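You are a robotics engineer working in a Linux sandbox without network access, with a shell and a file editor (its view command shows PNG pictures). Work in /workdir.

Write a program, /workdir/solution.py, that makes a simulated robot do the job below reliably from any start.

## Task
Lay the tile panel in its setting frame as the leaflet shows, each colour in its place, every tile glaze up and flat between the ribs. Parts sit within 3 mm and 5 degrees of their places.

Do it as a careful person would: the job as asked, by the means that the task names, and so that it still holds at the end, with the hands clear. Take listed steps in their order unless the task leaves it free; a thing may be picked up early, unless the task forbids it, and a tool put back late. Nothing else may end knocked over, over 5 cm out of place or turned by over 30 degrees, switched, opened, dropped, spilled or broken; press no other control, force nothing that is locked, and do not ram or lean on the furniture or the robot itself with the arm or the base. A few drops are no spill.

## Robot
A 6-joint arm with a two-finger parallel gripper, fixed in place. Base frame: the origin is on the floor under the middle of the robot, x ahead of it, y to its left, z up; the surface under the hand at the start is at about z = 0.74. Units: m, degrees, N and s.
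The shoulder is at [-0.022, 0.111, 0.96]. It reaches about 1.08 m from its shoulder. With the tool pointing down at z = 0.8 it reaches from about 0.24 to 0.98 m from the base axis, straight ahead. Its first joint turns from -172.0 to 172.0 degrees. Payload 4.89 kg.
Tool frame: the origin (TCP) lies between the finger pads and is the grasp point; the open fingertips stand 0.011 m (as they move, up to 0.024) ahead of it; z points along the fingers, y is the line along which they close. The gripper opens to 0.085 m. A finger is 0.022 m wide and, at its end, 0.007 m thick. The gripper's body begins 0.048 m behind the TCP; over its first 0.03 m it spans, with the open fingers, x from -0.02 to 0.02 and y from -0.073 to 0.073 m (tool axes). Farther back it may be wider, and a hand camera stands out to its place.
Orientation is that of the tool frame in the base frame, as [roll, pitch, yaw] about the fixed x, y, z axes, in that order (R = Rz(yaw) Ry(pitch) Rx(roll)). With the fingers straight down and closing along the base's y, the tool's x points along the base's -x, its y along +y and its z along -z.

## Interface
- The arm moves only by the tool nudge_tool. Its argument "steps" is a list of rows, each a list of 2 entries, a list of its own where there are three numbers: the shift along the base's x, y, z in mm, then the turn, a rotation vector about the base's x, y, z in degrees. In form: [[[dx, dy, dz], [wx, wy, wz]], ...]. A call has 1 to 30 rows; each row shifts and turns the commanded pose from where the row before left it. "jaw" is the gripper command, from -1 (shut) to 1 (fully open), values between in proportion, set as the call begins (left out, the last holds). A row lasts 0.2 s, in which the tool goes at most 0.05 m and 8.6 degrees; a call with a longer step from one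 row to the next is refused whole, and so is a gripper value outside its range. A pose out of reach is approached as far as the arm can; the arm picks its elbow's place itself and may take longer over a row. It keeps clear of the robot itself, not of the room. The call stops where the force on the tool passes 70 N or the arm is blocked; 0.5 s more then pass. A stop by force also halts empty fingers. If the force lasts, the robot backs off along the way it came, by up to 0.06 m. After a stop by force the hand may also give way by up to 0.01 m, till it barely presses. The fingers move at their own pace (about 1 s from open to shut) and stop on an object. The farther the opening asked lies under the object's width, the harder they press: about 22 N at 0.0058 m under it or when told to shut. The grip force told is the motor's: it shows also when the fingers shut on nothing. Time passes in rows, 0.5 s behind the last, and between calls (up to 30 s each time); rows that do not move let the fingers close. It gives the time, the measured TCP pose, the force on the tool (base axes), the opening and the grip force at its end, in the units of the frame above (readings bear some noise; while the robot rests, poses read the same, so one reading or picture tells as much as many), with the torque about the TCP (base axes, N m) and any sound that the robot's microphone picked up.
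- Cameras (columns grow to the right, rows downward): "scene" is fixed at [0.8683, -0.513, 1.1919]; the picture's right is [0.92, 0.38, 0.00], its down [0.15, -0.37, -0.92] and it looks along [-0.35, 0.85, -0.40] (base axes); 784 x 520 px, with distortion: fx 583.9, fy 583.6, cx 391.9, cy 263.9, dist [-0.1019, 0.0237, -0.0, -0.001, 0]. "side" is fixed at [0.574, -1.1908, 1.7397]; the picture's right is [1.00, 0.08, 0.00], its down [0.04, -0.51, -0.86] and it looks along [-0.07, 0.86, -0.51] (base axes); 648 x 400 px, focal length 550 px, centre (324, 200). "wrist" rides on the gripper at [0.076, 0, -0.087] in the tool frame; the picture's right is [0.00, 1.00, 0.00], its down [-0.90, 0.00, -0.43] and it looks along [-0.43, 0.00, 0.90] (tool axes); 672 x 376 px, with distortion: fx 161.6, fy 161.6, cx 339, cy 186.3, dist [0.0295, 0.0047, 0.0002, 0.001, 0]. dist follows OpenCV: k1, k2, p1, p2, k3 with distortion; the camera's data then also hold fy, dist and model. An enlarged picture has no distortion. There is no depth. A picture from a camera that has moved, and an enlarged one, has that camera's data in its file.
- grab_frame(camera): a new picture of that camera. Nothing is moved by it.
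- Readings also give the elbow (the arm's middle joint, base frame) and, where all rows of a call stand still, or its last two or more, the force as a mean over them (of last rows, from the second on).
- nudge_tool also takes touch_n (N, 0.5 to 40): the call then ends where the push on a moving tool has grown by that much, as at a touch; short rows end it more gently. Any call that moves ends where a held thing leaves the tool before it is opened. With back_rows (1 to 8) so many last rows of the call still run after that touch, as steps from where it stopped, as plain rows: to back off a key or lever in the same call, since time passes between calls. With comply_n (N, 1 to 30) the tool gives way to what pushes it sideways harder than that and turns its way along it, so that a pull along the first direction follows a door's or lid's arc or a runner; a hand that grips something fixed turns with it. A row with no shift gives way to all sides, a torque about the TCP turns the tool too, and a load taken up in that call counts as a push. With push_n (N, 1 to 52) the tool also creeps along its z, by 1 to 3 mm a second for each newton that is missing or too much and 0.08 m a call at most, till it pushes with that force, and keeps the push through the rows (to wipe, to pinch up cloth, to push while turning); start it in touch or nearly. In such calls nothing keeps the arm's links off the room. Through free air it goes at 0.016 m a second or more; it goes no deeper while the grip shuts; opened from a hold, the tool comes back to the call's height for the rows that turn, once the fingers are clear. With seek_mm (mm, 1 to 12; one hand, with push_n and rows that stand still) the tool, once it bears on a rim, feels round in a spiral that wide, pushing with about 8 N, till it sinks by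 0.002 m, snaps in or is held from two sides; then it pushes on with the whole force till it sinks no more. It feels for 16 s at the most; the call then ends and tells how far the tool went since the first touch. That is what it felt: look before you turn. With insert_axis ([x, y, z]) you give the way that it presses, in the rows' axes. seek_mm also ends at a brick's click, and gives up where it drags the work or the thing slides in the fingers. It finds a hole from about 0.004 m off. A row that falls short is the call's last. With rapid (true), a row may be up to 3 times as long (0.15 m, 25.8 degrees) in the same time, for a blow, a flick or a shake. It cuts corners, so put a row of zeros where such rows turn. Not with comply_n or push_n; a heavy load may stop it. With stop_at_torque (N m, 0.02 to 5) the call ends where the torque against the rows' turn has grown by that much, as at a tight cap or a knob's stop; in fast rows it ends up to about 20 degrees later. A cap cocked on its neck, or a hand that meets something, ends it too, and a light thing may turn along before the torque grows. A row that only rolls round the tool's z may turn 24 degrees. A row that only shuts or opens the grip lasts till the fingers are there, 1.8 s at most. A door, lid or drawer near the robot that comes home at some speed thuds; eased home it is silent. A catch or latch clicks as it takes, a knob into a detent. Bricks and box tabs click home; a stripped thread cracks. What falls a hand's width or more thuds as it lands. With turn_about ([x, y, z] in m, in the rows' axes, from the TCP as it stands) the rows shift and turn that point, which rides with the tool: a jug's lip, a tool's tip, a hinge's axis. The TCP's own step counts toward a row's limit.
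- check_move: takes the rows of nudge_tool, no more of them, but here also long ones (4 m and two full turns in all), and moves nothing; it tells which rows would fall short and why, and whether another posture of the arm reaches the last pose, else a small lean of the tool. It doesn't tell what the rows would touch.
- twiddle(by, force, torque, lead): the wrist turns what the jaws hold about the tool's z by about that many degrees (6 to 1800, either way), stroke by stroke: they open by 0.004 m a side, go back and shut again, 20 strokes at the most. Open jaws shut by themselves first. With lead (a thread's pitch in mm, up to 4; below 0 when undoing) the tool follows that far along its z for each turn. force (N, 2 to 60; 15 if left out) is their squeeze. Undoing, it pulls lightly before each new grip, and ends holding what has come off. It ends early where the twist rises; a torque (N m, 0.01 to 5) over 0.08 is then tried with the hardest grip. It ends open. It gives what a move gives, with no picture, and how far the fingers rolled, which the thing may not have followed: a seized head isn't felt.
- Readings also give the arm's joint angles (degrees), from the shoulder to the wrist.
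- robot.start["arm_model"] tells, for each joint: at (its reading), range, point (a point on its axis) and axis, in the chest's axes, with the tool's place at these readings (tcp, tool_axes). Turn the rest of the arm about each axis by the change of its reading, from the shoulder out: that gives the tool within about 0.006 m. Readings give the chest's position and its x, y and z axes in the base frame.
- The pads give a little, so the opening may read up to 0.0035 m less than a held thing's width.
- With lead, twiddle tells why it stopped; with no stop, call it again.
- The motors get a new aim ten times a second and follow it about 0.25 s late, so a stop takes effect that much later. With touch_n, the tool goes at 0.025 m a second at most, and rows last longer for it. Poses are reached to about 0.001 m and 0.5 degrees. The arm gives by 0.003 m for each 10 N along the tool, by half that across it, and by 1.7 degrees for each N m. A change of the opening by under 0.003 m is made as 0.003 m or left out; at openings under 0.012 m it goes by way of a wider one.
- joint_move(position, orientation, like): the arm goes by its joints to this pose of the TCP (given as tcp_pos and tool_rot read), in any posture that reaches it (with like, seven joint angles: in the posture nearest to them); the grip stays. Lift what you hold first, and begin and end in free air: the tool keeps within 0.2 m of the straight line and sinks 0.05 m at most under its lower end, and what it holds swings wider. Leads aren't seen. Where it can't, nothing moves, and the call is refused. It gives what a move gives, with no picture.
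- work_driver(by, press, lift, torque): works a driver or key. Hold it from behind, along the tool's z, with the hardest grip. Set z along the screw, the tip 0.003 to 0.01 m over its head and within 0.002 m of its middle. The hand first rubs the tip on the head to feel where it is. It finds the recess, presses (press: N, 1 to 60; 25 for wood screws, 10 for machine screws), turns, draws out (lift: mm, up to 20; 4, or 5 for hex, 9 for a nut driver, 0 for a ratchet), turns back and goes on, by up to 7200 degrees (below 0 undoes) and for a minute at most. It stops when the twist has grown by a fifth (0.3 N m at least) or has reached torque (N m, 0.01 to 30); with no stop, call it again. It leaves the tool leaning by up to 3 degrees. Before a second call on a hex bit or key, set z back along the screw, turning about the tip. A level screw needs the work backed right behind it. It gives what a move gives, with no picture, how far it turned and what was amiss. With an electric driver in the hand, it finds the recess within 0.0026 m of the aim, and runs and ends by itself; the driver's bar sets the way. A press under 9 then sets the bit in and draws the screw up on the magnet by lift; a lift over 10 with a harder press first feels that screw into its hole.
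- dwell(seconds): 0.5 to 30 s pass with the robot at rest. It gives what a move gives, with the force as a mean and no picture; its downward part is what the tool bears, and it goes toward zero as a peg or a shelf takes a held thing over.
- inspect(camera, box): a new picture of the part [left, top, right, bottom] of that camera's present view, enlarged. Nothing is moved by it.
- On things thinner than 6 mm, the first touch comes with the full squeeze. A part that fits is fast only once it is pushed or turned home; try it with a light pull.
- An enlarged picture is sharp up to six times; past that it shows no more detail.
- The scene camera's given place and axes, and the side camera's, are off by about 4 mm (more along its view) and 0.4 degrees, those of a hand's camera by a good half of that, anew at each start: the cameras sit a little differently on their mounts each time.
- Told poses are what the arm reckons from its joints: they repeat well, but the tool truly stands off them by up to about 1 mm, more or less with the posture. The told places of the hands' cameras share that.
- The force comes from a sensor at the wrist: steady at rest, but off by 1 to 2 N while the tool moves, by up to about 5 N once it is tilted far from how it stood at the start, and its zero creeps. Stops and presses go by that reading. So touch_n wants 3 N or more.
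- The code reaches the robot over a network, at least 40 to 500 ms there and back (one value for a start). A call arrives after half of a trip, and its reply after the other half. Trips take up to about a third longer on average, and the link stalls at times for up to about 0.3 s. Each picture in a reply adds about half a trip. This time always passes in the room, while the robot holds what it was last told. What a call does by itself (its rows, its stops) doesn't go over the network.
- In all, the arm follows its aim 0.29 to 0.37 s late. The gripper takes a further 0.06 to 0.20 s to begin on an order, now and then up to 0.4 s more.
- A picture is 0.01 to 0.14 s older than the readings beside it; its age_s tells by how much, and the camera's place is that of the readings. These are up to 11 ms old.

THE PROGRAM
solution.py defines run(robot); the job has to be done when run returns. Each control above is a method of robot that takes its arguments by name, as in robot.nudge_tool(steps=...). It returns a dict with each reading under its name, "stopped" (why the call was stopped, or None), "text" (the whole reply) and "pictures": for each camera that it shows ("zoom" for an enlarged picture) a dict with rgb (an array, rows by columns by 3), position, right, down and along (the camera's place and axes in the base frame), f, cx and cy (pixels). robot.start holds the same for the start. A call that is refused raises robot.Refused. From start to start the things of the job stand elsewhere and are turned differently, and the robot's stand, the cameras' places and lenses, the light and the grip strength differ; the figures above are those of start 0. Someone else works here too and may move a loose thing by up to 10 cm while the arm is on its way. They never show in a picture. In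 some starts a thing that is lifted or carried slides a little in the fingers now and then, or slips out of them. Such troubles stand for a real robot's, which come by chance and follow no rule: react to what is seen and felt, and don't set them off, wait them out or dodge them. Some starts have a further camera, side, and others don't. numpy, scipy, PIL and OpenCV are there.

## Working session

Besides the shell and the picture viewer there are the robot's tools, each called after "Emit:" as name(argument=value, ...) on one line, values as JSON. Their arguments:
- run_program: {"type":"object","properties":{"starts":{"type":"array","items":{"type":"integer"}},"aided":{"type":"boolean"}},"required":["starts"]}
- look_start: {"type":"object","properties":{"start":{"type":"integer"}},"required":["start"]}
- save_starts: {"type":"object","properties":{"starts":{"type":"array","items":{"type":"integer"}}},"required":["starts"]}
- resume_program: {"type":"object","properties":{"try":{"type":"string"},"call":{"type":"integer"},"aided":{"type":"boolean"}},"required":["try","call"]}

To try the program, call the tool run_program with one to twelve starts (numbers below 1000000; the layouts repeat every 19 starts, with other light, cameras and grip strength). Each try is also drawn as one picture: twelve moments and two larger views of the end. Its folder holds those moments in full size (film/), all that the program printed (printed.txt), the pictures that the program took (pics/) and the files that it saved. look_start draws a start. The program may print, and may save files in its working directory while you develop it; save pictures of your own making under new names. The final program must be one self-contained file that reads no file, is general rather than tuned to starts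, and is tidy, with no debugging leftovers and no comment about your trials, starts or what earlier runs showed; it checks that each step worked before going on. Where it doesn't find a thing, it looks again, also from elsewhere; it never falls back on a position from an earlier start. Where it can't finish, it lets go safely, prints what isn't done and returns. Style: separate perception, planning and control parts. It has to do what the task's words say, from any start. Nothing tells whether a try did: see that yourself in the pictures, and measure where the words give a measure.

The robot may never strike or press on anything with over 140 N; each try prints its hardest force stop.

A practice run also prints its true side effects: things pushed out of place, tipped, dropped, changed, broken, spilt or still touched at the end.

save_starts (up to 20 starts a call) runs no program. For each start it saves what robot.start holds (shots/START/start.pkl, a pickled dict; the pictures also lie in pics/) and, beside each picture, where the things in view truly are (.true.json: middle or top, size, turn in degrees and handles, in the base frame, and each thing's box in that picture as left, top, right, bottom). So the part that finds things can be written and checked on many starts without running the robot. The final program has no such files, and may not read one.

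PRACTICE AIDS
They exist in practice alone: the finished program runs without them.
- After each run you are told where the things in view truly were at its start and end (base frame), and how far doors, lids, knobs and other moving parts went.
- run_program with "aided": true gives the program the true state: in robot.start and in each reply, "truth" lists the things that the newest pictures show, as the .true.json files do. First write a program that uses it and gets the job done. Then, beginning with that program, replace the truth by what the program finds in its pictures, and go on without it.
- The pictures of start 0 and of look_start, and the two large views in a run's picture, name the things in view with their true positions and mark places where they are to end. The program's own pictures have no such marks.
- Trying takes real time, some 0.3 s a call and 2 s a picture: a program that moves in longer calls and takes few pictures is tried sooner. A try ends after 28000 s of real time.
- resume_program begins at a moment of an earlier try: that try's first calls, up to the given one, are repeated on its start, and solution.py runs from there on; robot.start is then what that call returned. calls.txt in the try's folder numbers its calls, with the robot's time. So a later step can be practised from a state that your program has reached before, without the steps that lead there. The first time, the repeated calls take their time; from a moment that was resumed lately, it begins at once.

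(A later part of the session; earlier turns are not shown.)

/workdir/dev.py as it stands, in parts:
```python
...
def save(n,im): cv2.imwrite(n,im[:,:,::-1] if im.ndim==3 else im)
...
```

Emit:
run_program(starts=[100,101,102,103,104,105,106,107,108,109,110,111], aided=false)

```text
start 100: the program ran to its end; ended at 810 s after 487 calls; force stops 0; side effects: none; picture: runs/020_start100/film.png
truly, at the start (base frame, m): green long tile middle [0.378, 0.551, 0.754], turned 45.0 degrees; grey long tile middle [0.254, 0.52, 0.754], turned 45.0 degrees; white square tile middle [0.363, 0.677, 0.754], turned 36.0 degrees; green long tile middle [0.713, 0.06, 0.754], turned 45.0 degrees; grey long tile middle [0.76, 0.013, 0.754], turned 45.0 degrees; white square tile middle [0.789, 0.267, 0.754], turned 45.0 degrees; green long tile middle [0.207, 0.566, 0.754], turned 45.0 degrees; grey square tile middle [0.881, 0.175, 0.754], turned 45.0 degrees; white long tile middle [0.161, 0.613, 0.754], turned 45.0 degrees; green long tile middle [0.62, 0.153, 0.754], turned 45.0 degrees; grey long tile middle [0.745, 0.185, 0.754], turned 45.0 degrees; white long tile middle [0.791, 0.138, 0.754], turned 45.0 degrees; grey long tile middle [0.332, 0.598, 0.754], turned 45.0 degrees; white long tile middle [0.301, 0.473, 0.754], turned 45.0 degrees; green square tile middle [0.835, 0.221, 0.754], turned 45.0 degrees; grey long tile middle [0.285, 0.644, 0.754], turned 45.0 degrees
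truly, at the end (base frame, m): green long tile middle [0.366, 0.397, 0.759], turned 135.0 degrees; grey long tile middle [0.396, 0.457, 0.759], turned 45.0 degrees; white square tile middle [0.44, 0.501, 0.759], turned 45.0 degrees; green long tile middle [0.573, 0.219, 0.759], turned 45.0 degrees; grey long tile middle [0.544, 0.278, 0.759], turned 135.0 degrees; white square tile middle [0.618, 0.323, 0.759], turned -46.0 degrees; green long tile middle [0.425, 0.396, 0.759], turned -45.0 degrees; grey square tile middle [0.648, 0.293, 0.759], turned 45.0 degrees; white long tile middle [0.574, 0.338, 0.759], turned 45.0 degrees; green long tile middle [0.544, 0.397, 0.759], turned 135.0 degrees; grey long tile middle [0.484, 0.278, 0.759], turned 136.0 degrees; white long tile middle [0.514, 0.337, 0.759], turned 45.0 degrees; grey long tile middle [0.455, 0.456, 0.759], turned 45.0 degrees; white long tile middle [0.455, 0.337, 0.759], turned 45.0 degrees; green square tile middle [0.529, 0.233, 0.759], turned 45.0 degrees; grey long tile middle [0.603, 0.279, 0.759], turned 135.0 degrees
A grey square tile slipped from the fingers.

start 101: the program ran to its end; ended at 911 s after 501 calls; force stops 0; side effects: none; picture: runs/020_start101/film.png
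truly, at the start (base frame, m): green long tile middle [0.52, 0.48, 0.754], turned 45.0 degrees; grey long tile middle [0.395, 0.449, 0.754], turned 45.0 degrees; white square tile middle [0.51, 0.617, 0.754], turned 45.0 degrees; green long tile middle [0.855, -0.011, 0.754], turned 45.0 degrees; grey long tile middle [0.902, -0.057, 0.754], turned 45.0 degrees; white square tile middle [0.931, 0.197, 0.754], turned 45.0 degrees; green long tile middle [0.349, 0.496, 0.754], turned 45.0 degrees; grey square tile middle [1.049, 0.105, 0.754], turned -172.0 degrees; white long tile middle [0.302, 0.542, 0.754], turned 45.0 degrees; green long tile middle [0.762, 0.083, 0.754], turned 45.0 degrees; grey long tile middle [0.886, 0.114, 0.754], turned 45.0 degrees; white long tile middle [0.933, 0.067, 0.754], turned 45.0 degrees; grey long tile middle [0.473, 0.527, 0.754], turned 45.0 degrees; white long tile middle [0.442, 0.402, 0.754], turned 45.0 degrees; green square tile middle [0.977, 0.151, 0.754], turned 45.0 degrees; grey long tile middle [0.426, 0.573, 0.754], turned 45.0 degrees
truly, at the end (base frame, m): green long tile middle [0.507, 0.325, 0.759], turned -45.0 degrees; grey long tile middle [0.537, 0.386, 0.759], turned 45.0 degrees; white square tile middle [0.581, 0.431, 0.759], turned 45.0 degrees; green long tile middle [0.715, 0.148, 0.759], turned 45.0 degrees; grey long tile middle [0.685, 0.207, 0.759], turned 135.0 degrees; white square tile middle [0.759, 0.252, 0.759], turned -45.0 degrees; green long tile middle [0.567, 0.326, 0.759], turned -45.0 degrees; grey square tile middle [0.789, 0.223, 0.759], turned -135.0 degrees; white long tile middle [0.715, 0.267, 0.759], turned 45.0 degrees; green long tile middle [0.686, 0.326, 0.759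], turned -45.0 degrees; grey long tile middle [0.626, 0.207, 0.759], turned 135.0 degrees; white long tile middle [0.656, 0.267, 0.759], turned 45.0 degrees; grey long tile middle [0.597, 0.385, 0.759], turned 45.0 degrees; white long tile middle [0.596, 0.267, 0.759], turned 45.0 degrees; green square tile middle [0.671, 0.163, 0.759], turned 45.0 degrees; grey long tile middle [0.744, 0.207, 0.759], turned -45.0 degrees

start 102: the program ran to its end; ended at 817 s after 481 calls; force stops 0; side effects: none; picture: runs/020_start102/film.png
truly, at the start (base frame, m): green long tile middle [0.449, 0.48, 0.754], turned 45.0 degrees; grey long tile middle [0.325, 0.449, 0.754], turned 45.0 degrees; white square tile middle [0.439, 0.617, 0.754], turned 45.0 degrees; green long tile middle [0.784, -0.011, 0.754], turned 45.0 degrees; grey long tile middle [0.831, -0.057, 0.754], turned 45.0 degrees; white square tile middle [0.86, 0.197, 0.754], turned 45.0 degrees; green long tile middle [0.278, 0.496, 0.754], turned 45.0 degrees; grey square tile middle [0.952, 0.105, 0.754], turned 45.0 degrees; white long tile middle [0.231, 0.542, 0.754], turned 45.0 degrees; green long tile middle [0.691, 0.083, 0.754], turned 45.0 degrees; grey long tile middle [0.815, 0.114, 0.754], turned 45.0 degrees; white long tile middle [0.862, 0.067, 0.754], turned 45.0 degrees; grey long tile middle [0.402, 0.527, 0.754], turned 45.0 degrees; white long tile middle [0.371, 0.402, 0.754], turned 45.0 degrees; green square tile middle [0.906, 0.151, 0.754], turned 45.0 degrees; grey long tile middle [0.356, 0.573, 0.754], turned 45.0 degrees
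truly, at the end (base frame, m): green long tile middle [0.436, 0.326, 0.759], turned -45.0 degrees; grey long tile middle [0.526, 0.386, 0.759], turned 45.0 degrees; white square tile middle [0.511, 0.431, 0.759], turned -45.0 degrees; green long tile middle [0.644, 0.148, 0.759], turned 45.0 degrees; grey long tile middle [0.615, 0.207, 0.759], turned 135.0 degrees; white square tile middle [0.689, 0.252, 0.759], turned -45.0 degrees; green long tile middle [0.496, 0.326, 0.759], turned -45.0 degrees; grey square tile middle [0.719, 0.222, 0.759], turned 45.0 degrees; white long tile middle [0.644, 0.267, 0.759], turned 45.0 degrees; green long tile middle [0.615, 0.327, 0.759], turned 135.0 degrees; grey long tile middle [0.555, 0.207, 0.759], turned 135.0 degrees; white long tile middle [0.585, 0.267, 0.759], turned 45.0 degrees; grey long tile middle [0.467, 0.386, 0.759], turned 45.0 degrees; white long tile middle [0.525, 0.267, 0.759], turned 45.0 degrees; green square tile middle [0.599, 0.163, 0.759], turned 45.0 degrees; grey long tile middle [0.674, 0.208, 0.759], turned -45.0 degrees

start 103: the program ran to its end; ended at 1062 s after 526 calls; force stops 0; side effects: none; picture: runs/020_start103/film.png
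truly, at the start (base frame, m): green long tile middle [0.484, 0.374, 0.754], turned 45.0 degrees; grey long tile middle [0.36, 0.343, 0.754], turned 45.0 degrees; white square tile middle [0.474, 0.511, 0.754], turned 45.0 degrees; green long tile middle [0.82, -0.117, 0.754], turned 45.0 degrees; grey long tile middle [0.866, -0.163, 0.754], turned 45.0 degrees; white square tile middle [0.895, 0.091, 0.754], turned 45.0 degrees; green long tile middle [0.313, 0.39, 0.754], turned 45.0 degrees; grey square tile middle [0.987, -0.001, 0.754], turned 45.0 degrees; white long tile middle [0.267, 0.436, 0.754], turned 45.0 degrees; green long tile middle [0.726, -0.023, 0.754], turned 45.0 degrees; grey long tile middle [0.851, 0.008, 0.754], turned 45.0 degrees; white long tile middle [0.897, -0.039, 0.754], turned 45.0 degrees; grey long tile middle [0.438, 0.421, 0.754], turned 45.0 degrees; white long tile middle [0.407, 0.296, 0.754], turned 45.0 degrees; green square tile middle [0.941, 0.045, 0.754], turned 45.0 degrees; grey long tile middle [0.391, 0.467, 0.754], turned 45.0 degrees
truly, at the end (base frame, m): green long tile middle [0.472, 0.22, 0.759], turned -45.0 degrees; grey long tile middle [0.502, 0.28, 0.759], turned 45.0 degrees; white square tile middle [0.546, 0.324, 0.759], turned 45.0 degrees; green long tile middle [0.68, 0.042, 0.759], turned 45.0 degrees; grey long tile middle [0.65, 0.101, 0.759], turned 135.0 degrees; white square tile middle [0.724, 0.145, 0.759], turned -45.0 degrees; green long tile middle [0.531, 0.22, 0.759], turned 135.0 degrees; grey square tile middle [0.754, 0.117, 0.759], turned 45.0 degrees; white long tile middle [0.68, 0.161, 0.759], turned 45.0 degrees; green long tile middle [0.65, 0.22, 0.759], turned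 135.0 degrees; grey long tile middle [0.591, 0.101, 0.759], turned 135.0 degrees; white long tile middle [0.62, 0.161, 0.759], turned 45.0 degrees; grey long tile middle [0.561, 0.28, 0.759], turned 45.0 degrees; white long tile middle [0.561, 0.161, 0.759], turned 45.0 degrees; green square tile middle [0.635, 0.057, 0.759], turned 45.0 degrees; grey long tile middle [0.71, 0.101, 0.759], turned -45.0 degrees
A grey long tile slipped from the fingers.
A grey long tile slipped from the fingers.

start 104: the program ran to its end; ended at 1052 s after 593 calls; force stops 0; side effects: none; picture: runs/020_start104/film.png
truly, at the start (base frame, m): green long tile middle [0.484, 0.516, 0.754], turned 45.0 degrees; grey long tile middle [0.36, 0.484, 0.754], turned 45.0 degrees; white square tile middle [0.474, 0.653, 0.754], turned 45.0 degrees; green long tile middle [0.82, 0.025, 0.754], turned 45.0 degrees; grey long tile middle [0.866, -0.022, 0.754], turned 45.0 degrees; white square tile middle [0.885, 0.238, 0.754], turned 72.0 degrees; green long tile middle [0.313, 0.531, 0.754], turned 45.0 degrees; grey square tile middle [0.987, 0.14, 0.754], turned 45.0 degrees; white long tile middle [0.266, 0.578, 0.754], turned 45.0 degrees; green long tile middle [0.726, 0.118, 0.754], turned 45.0 degrees; grey long tile middle [0.851, 0.149, 0.754], turned 45.0 degrees; white long tile middle [0.897, 0.103, 0.754], turned 45.0 degrees; grey long tile middle [0.438, 0.562, 0.754], turned 45.0 degrees; white long tile middle [0.407, 0.438, 0.754], turned 45.0 degrees; green square tile middle [0.941, 0.186, 0.754], turned 45.0 degrees; grey long tile middle [0.391, 0.609, 0.754], turned 45.0 degrees
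truly, at the end (base frame, m): green long tile middle [0.472, 0.361, 0.759], turned -45.0 degrees; grey long tile middle [0.561, 0.421, 0.759], turned 45.0 degrees; white square tile middle [0.546, 0.466, 0.759], turned 45.0 degrees; green long tile middle [0.68, 0.184, 0.759], turned 45.0 degrees; grey long tile middle [0.65, 0.243, 0.759], turned -45.0 degrees; white square tile middle [0.724, 0.287, 0.759], turned 45.0 degrees; green long tile middle [0.531, 0.361, 0.759], turned -44.0 degrees; grey square tile middle [0.754, 0.258, 0.759], turned 45.0 degrees; white long tile middle [0.68, 0.302, 0.759], turned 45.0 degrees; green long tile middle [0.65, 0.361, 0.759], turned -44.0 degrees; grey long tile middle [0.59, 0.243, 0.759], turned 135.0 degrees; white long tile middle [0.621, 0.302, 0.759], turned 44.0 degrees; grey long tile middle [0.501, 0.42, 0.759], turned 45.0 degrees; white long tile middle [0.561, 0.302, 0.759], turned 45.0 degrees; green square tile middle [0.635, 0.199, 0.759], turned 45.0 degrees; grey long tile middle [0.709, 0.243, 0.759], turned 135.0 degrees
A grey square tile slipped from the fingers.
A green long tile slipped from the fingers.
A white long tile slipped from the fingers.
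A white long tile slipped from the fingers.
A grey long tile slipped from the fingers.

start 105: the program ran to its end; ended at 1064 s after 590 calls; force stops 0; side effects: none; picture: runs/020_start105/film.png
truly, at the start (base frame, m): green long tile middle [0.52, 0.41, 0.754], turned 45.0 degrees; grey long tile middle [0.395, 0.378, 0.754], turned 45.0 degrees; white square tile middle [0.51, 0.547, 0.754], turned 45.0 degrees; green long tile middle [0.855, -0.081, 0.754], turned 45.0 degrees; grey long tile middle [0.902, -0.128, 0.754], turned 45.0 degrees; white square tile middle [0.931, 0.126, 0.754], turned 45.0 degrees; green long tile middle [0.349, 0.425, 0.754], turned 45.0 degrees; grey square tile middle [1.035, 0.024, 0.754], turned 91.0 degrees; white long tile middle [0.302, 0.472, 0.754], turned 45.0 degrees; green long tile middle [0.759, -0.003, 0.754], turned 72.0 degrees; grey long tile middle [0.886, 0.043, 0.754], turned 45.0 degrees; white long tile middle [0.933, -0.003, 0.754], turned 45.0 degrees; grey long tile middle [0.473, 0.456, 0.754], turned 45.0 degrees; white long tile middle [0.442, 0.332, 0.754], turned 45.0 degrees; green square tile middle [0.976, 0.08, 0.754], turned 45.0 degrees; grey long tile middle [0.426, 0.503, 0.754], turned 45.0 degrees
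truly, at the end (base frame, m): green long tile middle [0.506, 0.255, 0.759], turned 135.0 degrees; grey long tile middle [0.537, 0.316, 0.759], turned 45.0 degrees; white square tile middle [0.582, 0.36, 0.759], turned 45.0 degrees; green long tile middle [0.715, 0.078, 0.759], turned 45.0 degrees; grey long tile middle [0.626, 0.136, 0.759], turned -45.0 degrees; white square tile middle [0.759, 0.181, 0.759], turned -45.0 degrees; green long tile middle [0.567, 0.255, 0.759], turned -45.0 degrees; grey square tile middle [0.789, 0.152, 0.759], turned 135.0 degrees; white long tile middle [0.715, 0.197, 0.759], turned 45.0 degrees; green long tile middle [0.685, 0.255, 0.759], turned 135.0 degrees; grey long tile middle [0.685, 0.137, 0.759], turned 135.0 degrees; white long tile middle [0.656, 0.196, 0.759], turned 45.0 degrees; grey long tile middle [0.596, 0.315, 0.759], turned 45.0 degrees; white long tile middle [0.596, 0.196, 0.759], turned 45.0 degrees; green square tile middle [0.67, 0.093, 0.759], turned 45.0 degrees; grey long tile middle [0.745, 0.137, 0.759], turned 135.0 degrees
A green long tile slipped from the fingers.
A green long tile slipped from the fingers.
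A green long tile slipped from the fingers.
A grey long tile slipped from the fingers.
A grey long tile slipped from the fingers.

start 106: the program ran to its end; ended at 791 s after 469 calls; force stops 0; side effects: none; picture: runs/020_start106/film.png
truly, at the start (base frame, m): green long tile middle [0.449, 0.48, 0.754], turned 45.0 degrees; grey long tile middle [0.325, 0.449, 0.754], turned 45.0 degrees; white square tile middle [0.448, 0.61, 0.754], turned -49.0 degrees; green long tile middle [0.784, -0.011, 0.754], turned 45.0 degrees; grey long tile middle [0.831, -0.057, 0.754], turned 45.0 degrees; white square tile middle [0.86, 0.197, 0.754], turned 45.0 degrees; green long tile middle [0.278, 0.496, 0.754], turned 45.0 degrees; grey square tile middle [0.972, 0.101, 0.754], turned -77.0 degrees; white long tile middle [0.231, 0.542, 0.754], turned 45.0 degrees; green long tile middle [0.691, 0.083, 0.754], turned 45.0 degrees; grey long tile middle [0.815, 0.114, 0.754], turned 45.0 degrees; white long tile middle [0.862, 0.067, 0.754], turned 45.0 degrees; grey long tile middle [0.393, 0.522, 0.754], turned -118.0 degrees; white long tile middle [0.371, 0.402, 0.754], turned 45.0 degrees; green square tile middle [0.906, 0.151, 0.754], turned 45.0 degrees; grey long tile middle [0.356, 0.573, 0.754], turned 45.0 degrees
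truly, at the end (base frame, m): green long tile middle [0.436, 0.326, 0.759], turned 135.0 degrees; grey long tile middle [0.466, 0.386, 0.759], turned 45.0 degrees; white square tile middle [0.511, 0.43, 0.759], turned 45.0 degrees; green long tile middle [0.644, 0.148, 0.759], turned 45.0 degrees; grey long tile middle [0.615, 0.208, 0.759], turned 135.0 degrees; white square tile middle [0.689, 0.252, 0.759], turned -45.0 degrees; green long tile middle [0.496, 0.326, 0.759], turned 135.0 degrees; grey square tile middle [0.719, 0.222, 0.759], turned -45.0 degrees; white long tile middle [0.644, 0.267, 0.759], turned 45.0 degrees; green long tile middle [0.615, 0.326, 0.759], turned -45.0 degrees; grey long tile middle [0.556, 0.207, 0.759], turned -44.0 degrees; white long tile middle [0.585, 0.267, 0.759], turned 45.0 degrees; grey long tile middle [0.526, 0.386, 0.759], turned -136.0 degrees; white long tile middle [0.525, 0.267, 0.759], turned 45.0 degrees; green square tile middle [0.599, 0.163, 0.759], turned 45.0 degrees; grey long tile middle [0.674, 0.207, 0.759], turned -45.0 degrees

start 107: the program ran to its end; ended at 829 s after 509 calls; force stops 0; side effects: none; picture: runs/020_start107/film.png
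truly, at the start (base frame, m): green long tile middle [0.555, 0.515, 0.754], turned 45.0 degrees; grey long tile middle [0.431, 0.484, 0.754], turned 45.0 degrees; white square tile middle [0.545, 0.653, 0.754], turned 45.0 degrees; green long tile middle [0.88, 0.013, 0.754], turned 49.0 degrees; grey long tile middle [0.937, -0.022, 0.754], turned 45.0 degrees; white square tile middle [0.966, 0.232, 0.754], turned 45.0 degrees; green long tile middle [0.384, 0.531, 0.754], turned 45.0 degrees; grey square tile middle [1.058, 0.14, 0.754], turned 45.0 degrees; white long tile middle [0.337, 0.578, 0.754], turned 45.0 degrees; green long tile middle [0.797, 0.118, 0.754], turned 45.0 degrees; grey long tile middle [0.921, 0.149, 0.754], turned 45.0 degrees; white long tile middle [0.968, 0.103, 0.754], turned 45.0 degrees; grey long tile middle [0.508, 0.562, 0.754], turned 45.0 degrees; white long tile middle [0.477, 0.438, 0.754], turned 45.0 degrees; green square tile middle [1.012, 0.186, 0.754], turned 45.0 degrees; grey long tile middle [0.462, 0.609, 0.754], turned 45.0 degrees
truly, at the end (base frame, m): green long tile middle [0.543, 0.361, 0.759], turned -45.0 degrees; grey long tile middle [0.572, 0.422, 0.759], turned 45.0 degrees; white square tile middle [0.617, 0.466, 0.759], turned 45.0 degrees; green long tile middle [0.751, 0.183, 0.759], turned 45.0 degrees; grey long tile middle [0.721, 0.243, 0.759], turned 135.0 degrees; white square tile middle [0.795, 0.287, 0.759], turned -45.0 degrees; green long tile middle [0.602, 0.361, 0.759], turned -45.0 degrees; grey square tile middle [0.825, 0.257, 0.759], turned 45.0 degrees; white long tile middle [0.75, 0.302, 0.759], turned 45.0 degrees; green long tile middle [0.721, 0.362, 0.759], turned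 135.0 degrees; grey long tile middle [0.661, 0.243, 0.759], turned 135.0 degrees; white long tile middle [0.691, 0.302, 0.759], turned 45.0 degrees; grey long tile middle [0.632, 0.421, 0.759], turned 45.0 degrees; white long tile middle [0.632, 0.302, 0.759], turned 45.0 degrees; green square tile middle [0.706, 0.198, 0.759], turned 45.0 degrees; grey long tile middle [0.78, 0.243, 0.759], turned -45.0 degrees

start 108: the program ran to its end; ended at 972 s after 510 calls; force stops 0; side effects: none; picture: runs/020_start108/film.png
truly, at the start (base frame, m): green long tile middle [0.601, 0.561, 0.754], turned 48.0 degrees; grey long tile middle [0.466, 0.52, 0.754], turned 45.0 degrees; white square tile middle [0.581, 0.688, 0.754], turned 45.0 degrees; green long tile middle [0.926, 0.06, 0.754], turned 45.0 degrees; grey long tile middle [0.972, 0.013, 0.754], turned 45.0 degrees; white square tile middle [1.001, 0.267, 0.754], turned 45.0 degrees; green long tile middle [0.419, 0.566, 0.754], turned 45.0 degrees; grey square tile middle [1.093, 0.175, 0.754], turned 45.0 degrees; white long tile middle [0.373, 0.613, 0.754], turned 45.0 degrees; green long tile middle [0.832, 0.153, 0.754], turned 45.0 degrees; grey long tile middle [0.957, 0.185, 0.754], turned 45.0 degrees; white long tile middle [1.003, 0.138, 0.754], turned 45.0 degrees; grey long tile middle [0.544, 0.598, 0.754], turned 45.0 degrees; white long tile middle [0.513, 0.473, 0.754], turned 45.0 degrees; green square tile middle [1.046, 0.209, 0.754], turned 31.0 degrees; grey long tile middle [0.497, 0.644, 0.754], turned 45.0 degrees
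truly, at the end (base frame, m): green long tile middle [0.578, 0.397, 0.759], turned 134.0 degrees; grey long tile middle [0.608, 0.456, 0.759], turned 45.0 degrees; white square tile middle [0.652, 0.501, 0.759], turned 45.0 degrees; green long tile middle [0.786, 0.219, 0.759], turned 45.0 degrees; grey long tile middle [0.756, 0.278, 0.759], turned 135.0 degrees; white square tile middle [0.83, 0.323, 0.759], turned 45.0 degrees; green long tile middle [0.638, 0.397, 0.759], turned -45.0 degrees; grey square tile middle [0.86, 0.293, 0.759], turned 44.0 degrees; white long tile middle [0.726, 0.338, 0.759], turned 45.0 degrees; green long tile middle [0.756, 0.397, 0.759], turned -45.0 degrees; grey long tile middle [0.696, 0.278, 0.759], turned 135.0 degrees; white long tile middle [0.786, 0.337, 0.759], turned 45.0 degrees; grey long tile middle [0.667, 0.456, 0.759], turned 45.0 degrees; white long tile middle [0.667, 0.337, 0.759], turned 45.0 degrees; green square tile middle [0.741, 0.234, 0.759], turned 46.0 degrees; grey long tile middle [0.816, 0.278, 0.759], turned -45.0 degrees

start 109: the program ran to its end; ended at 935 s after 476 calls; force stops 0; side effects: none; picture: runs/020_start109/film.png
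truly, at the start (base frame, m): green long tile middle [0.484, 0.586, 0.754], turned 45.0 degrees; grey long tile middle [0.36, 0.555, 0.754], turned 45.0 degrees; white square tile middle [0.474, 0.723, 0.754], turned 45.0 degrees; green long tile middle [0.82, 0.095, 0.754], turned 45.0 degrees; grey long tile middle [0.866, 0.049, 0.754], turned 45.0 degrees; white square tile middle [0.882, 0.3, 0.754], turned 161.0 degrees; green long tile middle [0.313, 0.602, 0.754], turned 45.0 degrees; grey square tile middle [0.987, 0.211, 0.754], turned 45.0 degrees; white long tile middle [0.267, 0.648, 0.754], turned 45.0 degrees; green long tile middle [0.726, 0.189, 0.754], turned 45.0 degrees; grey long tile middle [0.851, 0.22, 0.754], turned 45.0 degrees; white long tile middle [0.902, 0.154, 0.754], turned 4.0 degrees; grey long tile middle [0.438, 0.633, 0.754], turned 45.0 degrees; white long tile middle [0.407, 0.508, 0.754], turned 45.0 degrees; green square tile middle [0.941, 0.257, 0.754], turned 45.0 degrees; grey long tile middle [0.39, 0.665, 0.754], turned -137.0 degrees
truly, at the end (base frame, m): green long tile middle [0.471, 0.432, 0.759], turned 135.0 degrees; grey long tile middle [0.502, 0.492, 0.759], turned 45.0 degrees; white square tile middle [0.546, 0.536, 0.759], turned 45.0 degrees; green long tile middle [0.68, 0.254, 0.759], turned 45.0 degrees; grey long tile middle [0.65, 0.313, 0.759], turned 135.0 degrees; white square tile middle [0.516, 0.388, 0.759], turned 135.0 degrees; green long tile middle [0.531, 0.432, 0.759], turned 135.0 degrees; grey square tile middle [0.754, 0.328, 0.759], turned 45.0 degrees; white long tile middle [0.62, 0.373, 0.759], turned 45.0 degrees; green long tile middle [0.65, 0.432, 0.759], turned 135.0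 degrees; grey long tile middle [0.591, 0.313, 0.759], turned -45.0 degrees; white long tile middle [0.68, 0.373, 0.759], turned 45.0 degrees; grey long tile middle [0.561, 0.492, 0.759], turned 45.0 degrees; white long tile middle [0.561, 0.372, 0.759], turned 45.0 degrees; green square tile middle [0.636, 0.269, 0.759], turned 45.0 degrees; grey long tile middle [0.709, 0.313, 0.759], turned 135.0 degrees

start 110: the program ran to its end; ended at 877 s after 488 calls; force stops 0; side effects: none; picture: runs/020_start110/film.png
truly, at the start (base frame, m): green long tile middle [0.484, 0.586, 0.754], turned 45.0 degrees; grey long tile middle [0.36, 0.555, 0.754], turned 45.0 degrees; white square tile middle [0.474, 0.723, 0.754], turned 45.0 degrees; green long tile middle [0.807, 0.111, 0.754], turned 179.0 degrees; grey long tile middle [0.866, 0.049, 0.754], turned 45.0 degrees; white square tile middle [0.895, 0.303, 0.754], turned 45.0 degrees; green long tile middle [0.313, 0.602, 0.754], turned 45.0 degrees; grey square tile middle [0.987, 0.211, 0.754], turned 45.0 degrees; white long tile middle [0.267, 0.648, 0.754], turned 45.0 degrees; green long tile middle [0.726, 0.189, 0.754], turned 45.0 degrees; grey long tile middle [0.851, 0.22, 0.754], turned 45.0 degrees; white long tile middle [0.897, 0.173, 0.754], turned 45.0 degrees; grey long tile middle [0.438, 0.633, 0.754], turned 45.0 degrees; white long tile middle [0.407, 0.508, 0.754], turned 45.0 degrees; green square tile middle [0.941, 0.257, 0.754], turned 45.0 degrees; grey long tile middle [0.391, 0.68, 0.754], turned 45.0 degrees
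truly, at the end (base frame, m): green long tile middle [0.472, 0.432, 0.759], turned -45.0 degrees; grey long tile middle [0.502, 0.492, 0.759], turned 45.0 degrees; white square tile middle [0.547, 0.536, 0.759], turned 45.0 degrees; green long tile middle [0.68, 0.254, 0.759], turned -136.0 degrees; grey long tile middle [0.65, 0.313, 0.759], turned 135.0 degrees; white square tile middle [0.724, 0.358, 0.759], turned -45.0 degrees; green long tile middle [0.531, 0.432, 0.759], turned -45.0 degrees; grey square tile middle [0.754, 0.329, 0.759], turned 45.0 degrees; white long tile middle [0.679, 0.373, 0.759], turned 45.0 degrees; green long tile middle [0.65, 0.432, 0.759], turned 135.0 degrees; grey long tile middle [0.591, 0.314, 0.759], turned 135.0 degrees; white long tile middle [0.621, 0.373, 0.759], turned 45.0 degrees; grey long tile middle [0.561, 0.492, 0.759], turned 45.0 degrees; white long tile middle [0.561, 0.373, 0.759], turned 45.0 degrees; green square tile middle [0.635, 0.269, 0.759], turned 45.0 degrees; grey long tile middle [0.709, 0.313, 0.759], turned -45.0 degrees
A green long tile slipped from the fingers.

start 111: the program ran to its end; ended at 854 s after 471 calls; force stops 0; side effects: none; picture: runs/020_start111/film.png
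truly, at the start (base frame, m): green long tile middle [0.343, 0.516, 0.754], turned 45.0 degrees; grey long tile middle [0.218, 0.484, 0.754], turned 45.0 degrees; white square tile middle [0.333, 0.653, 0.754], turned 45.0 degrees; green long tile middle [0.678, 0.025, 0.754], turned 45.0 degrees; grey long tile middle [0.725, -0.022, 0.754], turned 45.0 degrees; white square tile middle [0.754, 0.232, 0.754], turned 45.0 degrees; green long tile middle [0.172, 0.531, 0.754], turned 45.0 degrees; grey square tile middle [0.827, 0.136, 0.754], turned -54.0 degrees; white long tile middle [0.125, 0.578, 0.754], turned 45.0 degrees; green long tile middle [0.566, 0.119, 0.754], turned 49.0 degrees; grey long tile middle [0.709, 0.149, 0.754], turned 45.0 degrees; white long tile middle [0.756, 0.103, 0.754], turned 45.0 degrees; grey long tile middle [0.296, 0.562, 0.754], turned 45.0 degrees; white long tile middle [0.265, 0.438, 0.754], turned 45.0 degrees; green square tile middle [0.8, 0.186, 0.754], turned 45.0 degrees; grey long tile middle [0.249, 0.609, 0.754], turned 45.0 degrees
truly, at the end (base frame, m): green long tile middle [0.33, 0.362, 0.759], turned 135.0 degrees; grey long tile middle [0.36, 0.421, 0.759], turned 45.0 degrees; white square tile middle [0.404, 0.466, 0.759], turned 45.0 degrees; green long tile middle [0.508, 0.362, 0.759], turned -45.0 degrees; grey long tile middle [0.508, 0.243, 0.759], turned -45.0 degrees; white square tile middle [0.374, 0.317, 0.759], turned 45.0 degrees; green long tile middle [0.39, 0.362, 0.759], turned 135.0 degrees; grey square tile middle [0.464, 0.406, 0.759], turned -45.0 degrees; white long tile middle [0.538, 0.302, 0.759], turned 45.0 degrees; green long tile middle [0.538, 0.184, 0.759], turned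 45.0 degrees; grey long tile middle [0.449, 0.243, 0.759], turned 135.0 degrees; white long tile middle [0.479, 0.303, 0.759], turned 45.0 degrees; grey long tile middle [0.419, 0.421, 0.759], turned 45.0 degrees; white long tile middle [0.419, 0.302, 0.759], turned 45.0 degrees; green square tile middle [0.494, 0.198, 0.759], turned 45.0 degrees; grey long tile middle [0.569, 0.243, 0.759], turned -45.0 degrees
```

```bash
cd /workdir && ls runs/020_start100 runs/020_start100/film && cat runs/020_start100/printed.txt && python3 - <<'E'
import glob, json
from PIL import Image, ImageDraw
ims=[]
for s in range(100,112):
    f=sorted(glob.glob(f'runs/020_start{s}/pics/*_zoom.png'))[-1]
    im=Image.open(f).convert('RGB'); w=620; im=im.resize((w,int(im.height*w/im.width)))
    ImageDraw.Draw(im).text((6,6),str(s),fill=(255,0,0)); ims.append(im)
h=max(i.height for i in ims)
M=Image.new('RGB',(620*3,h*4))
for k,i in enumerate(ims): M.paste(i,((k%3)*620,(k//3)*h))
M.save('v/end020.png'); print(M.size)
E
```

```text
runs/020_start100:
calls.txt
film
film.png
pics
printed.txt
solution.py

runs/020_start100/film:
00_0s.png
01_42s.png
02_72s.png
03_109s.png
04_154s.png
05_193s.png
06_270s.png
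07_335s.png
08_464s.png
09_638s.png
10_709s.png
11_810s.png
A grey square tile slipped from the fingers.
(1860, 1392)
```

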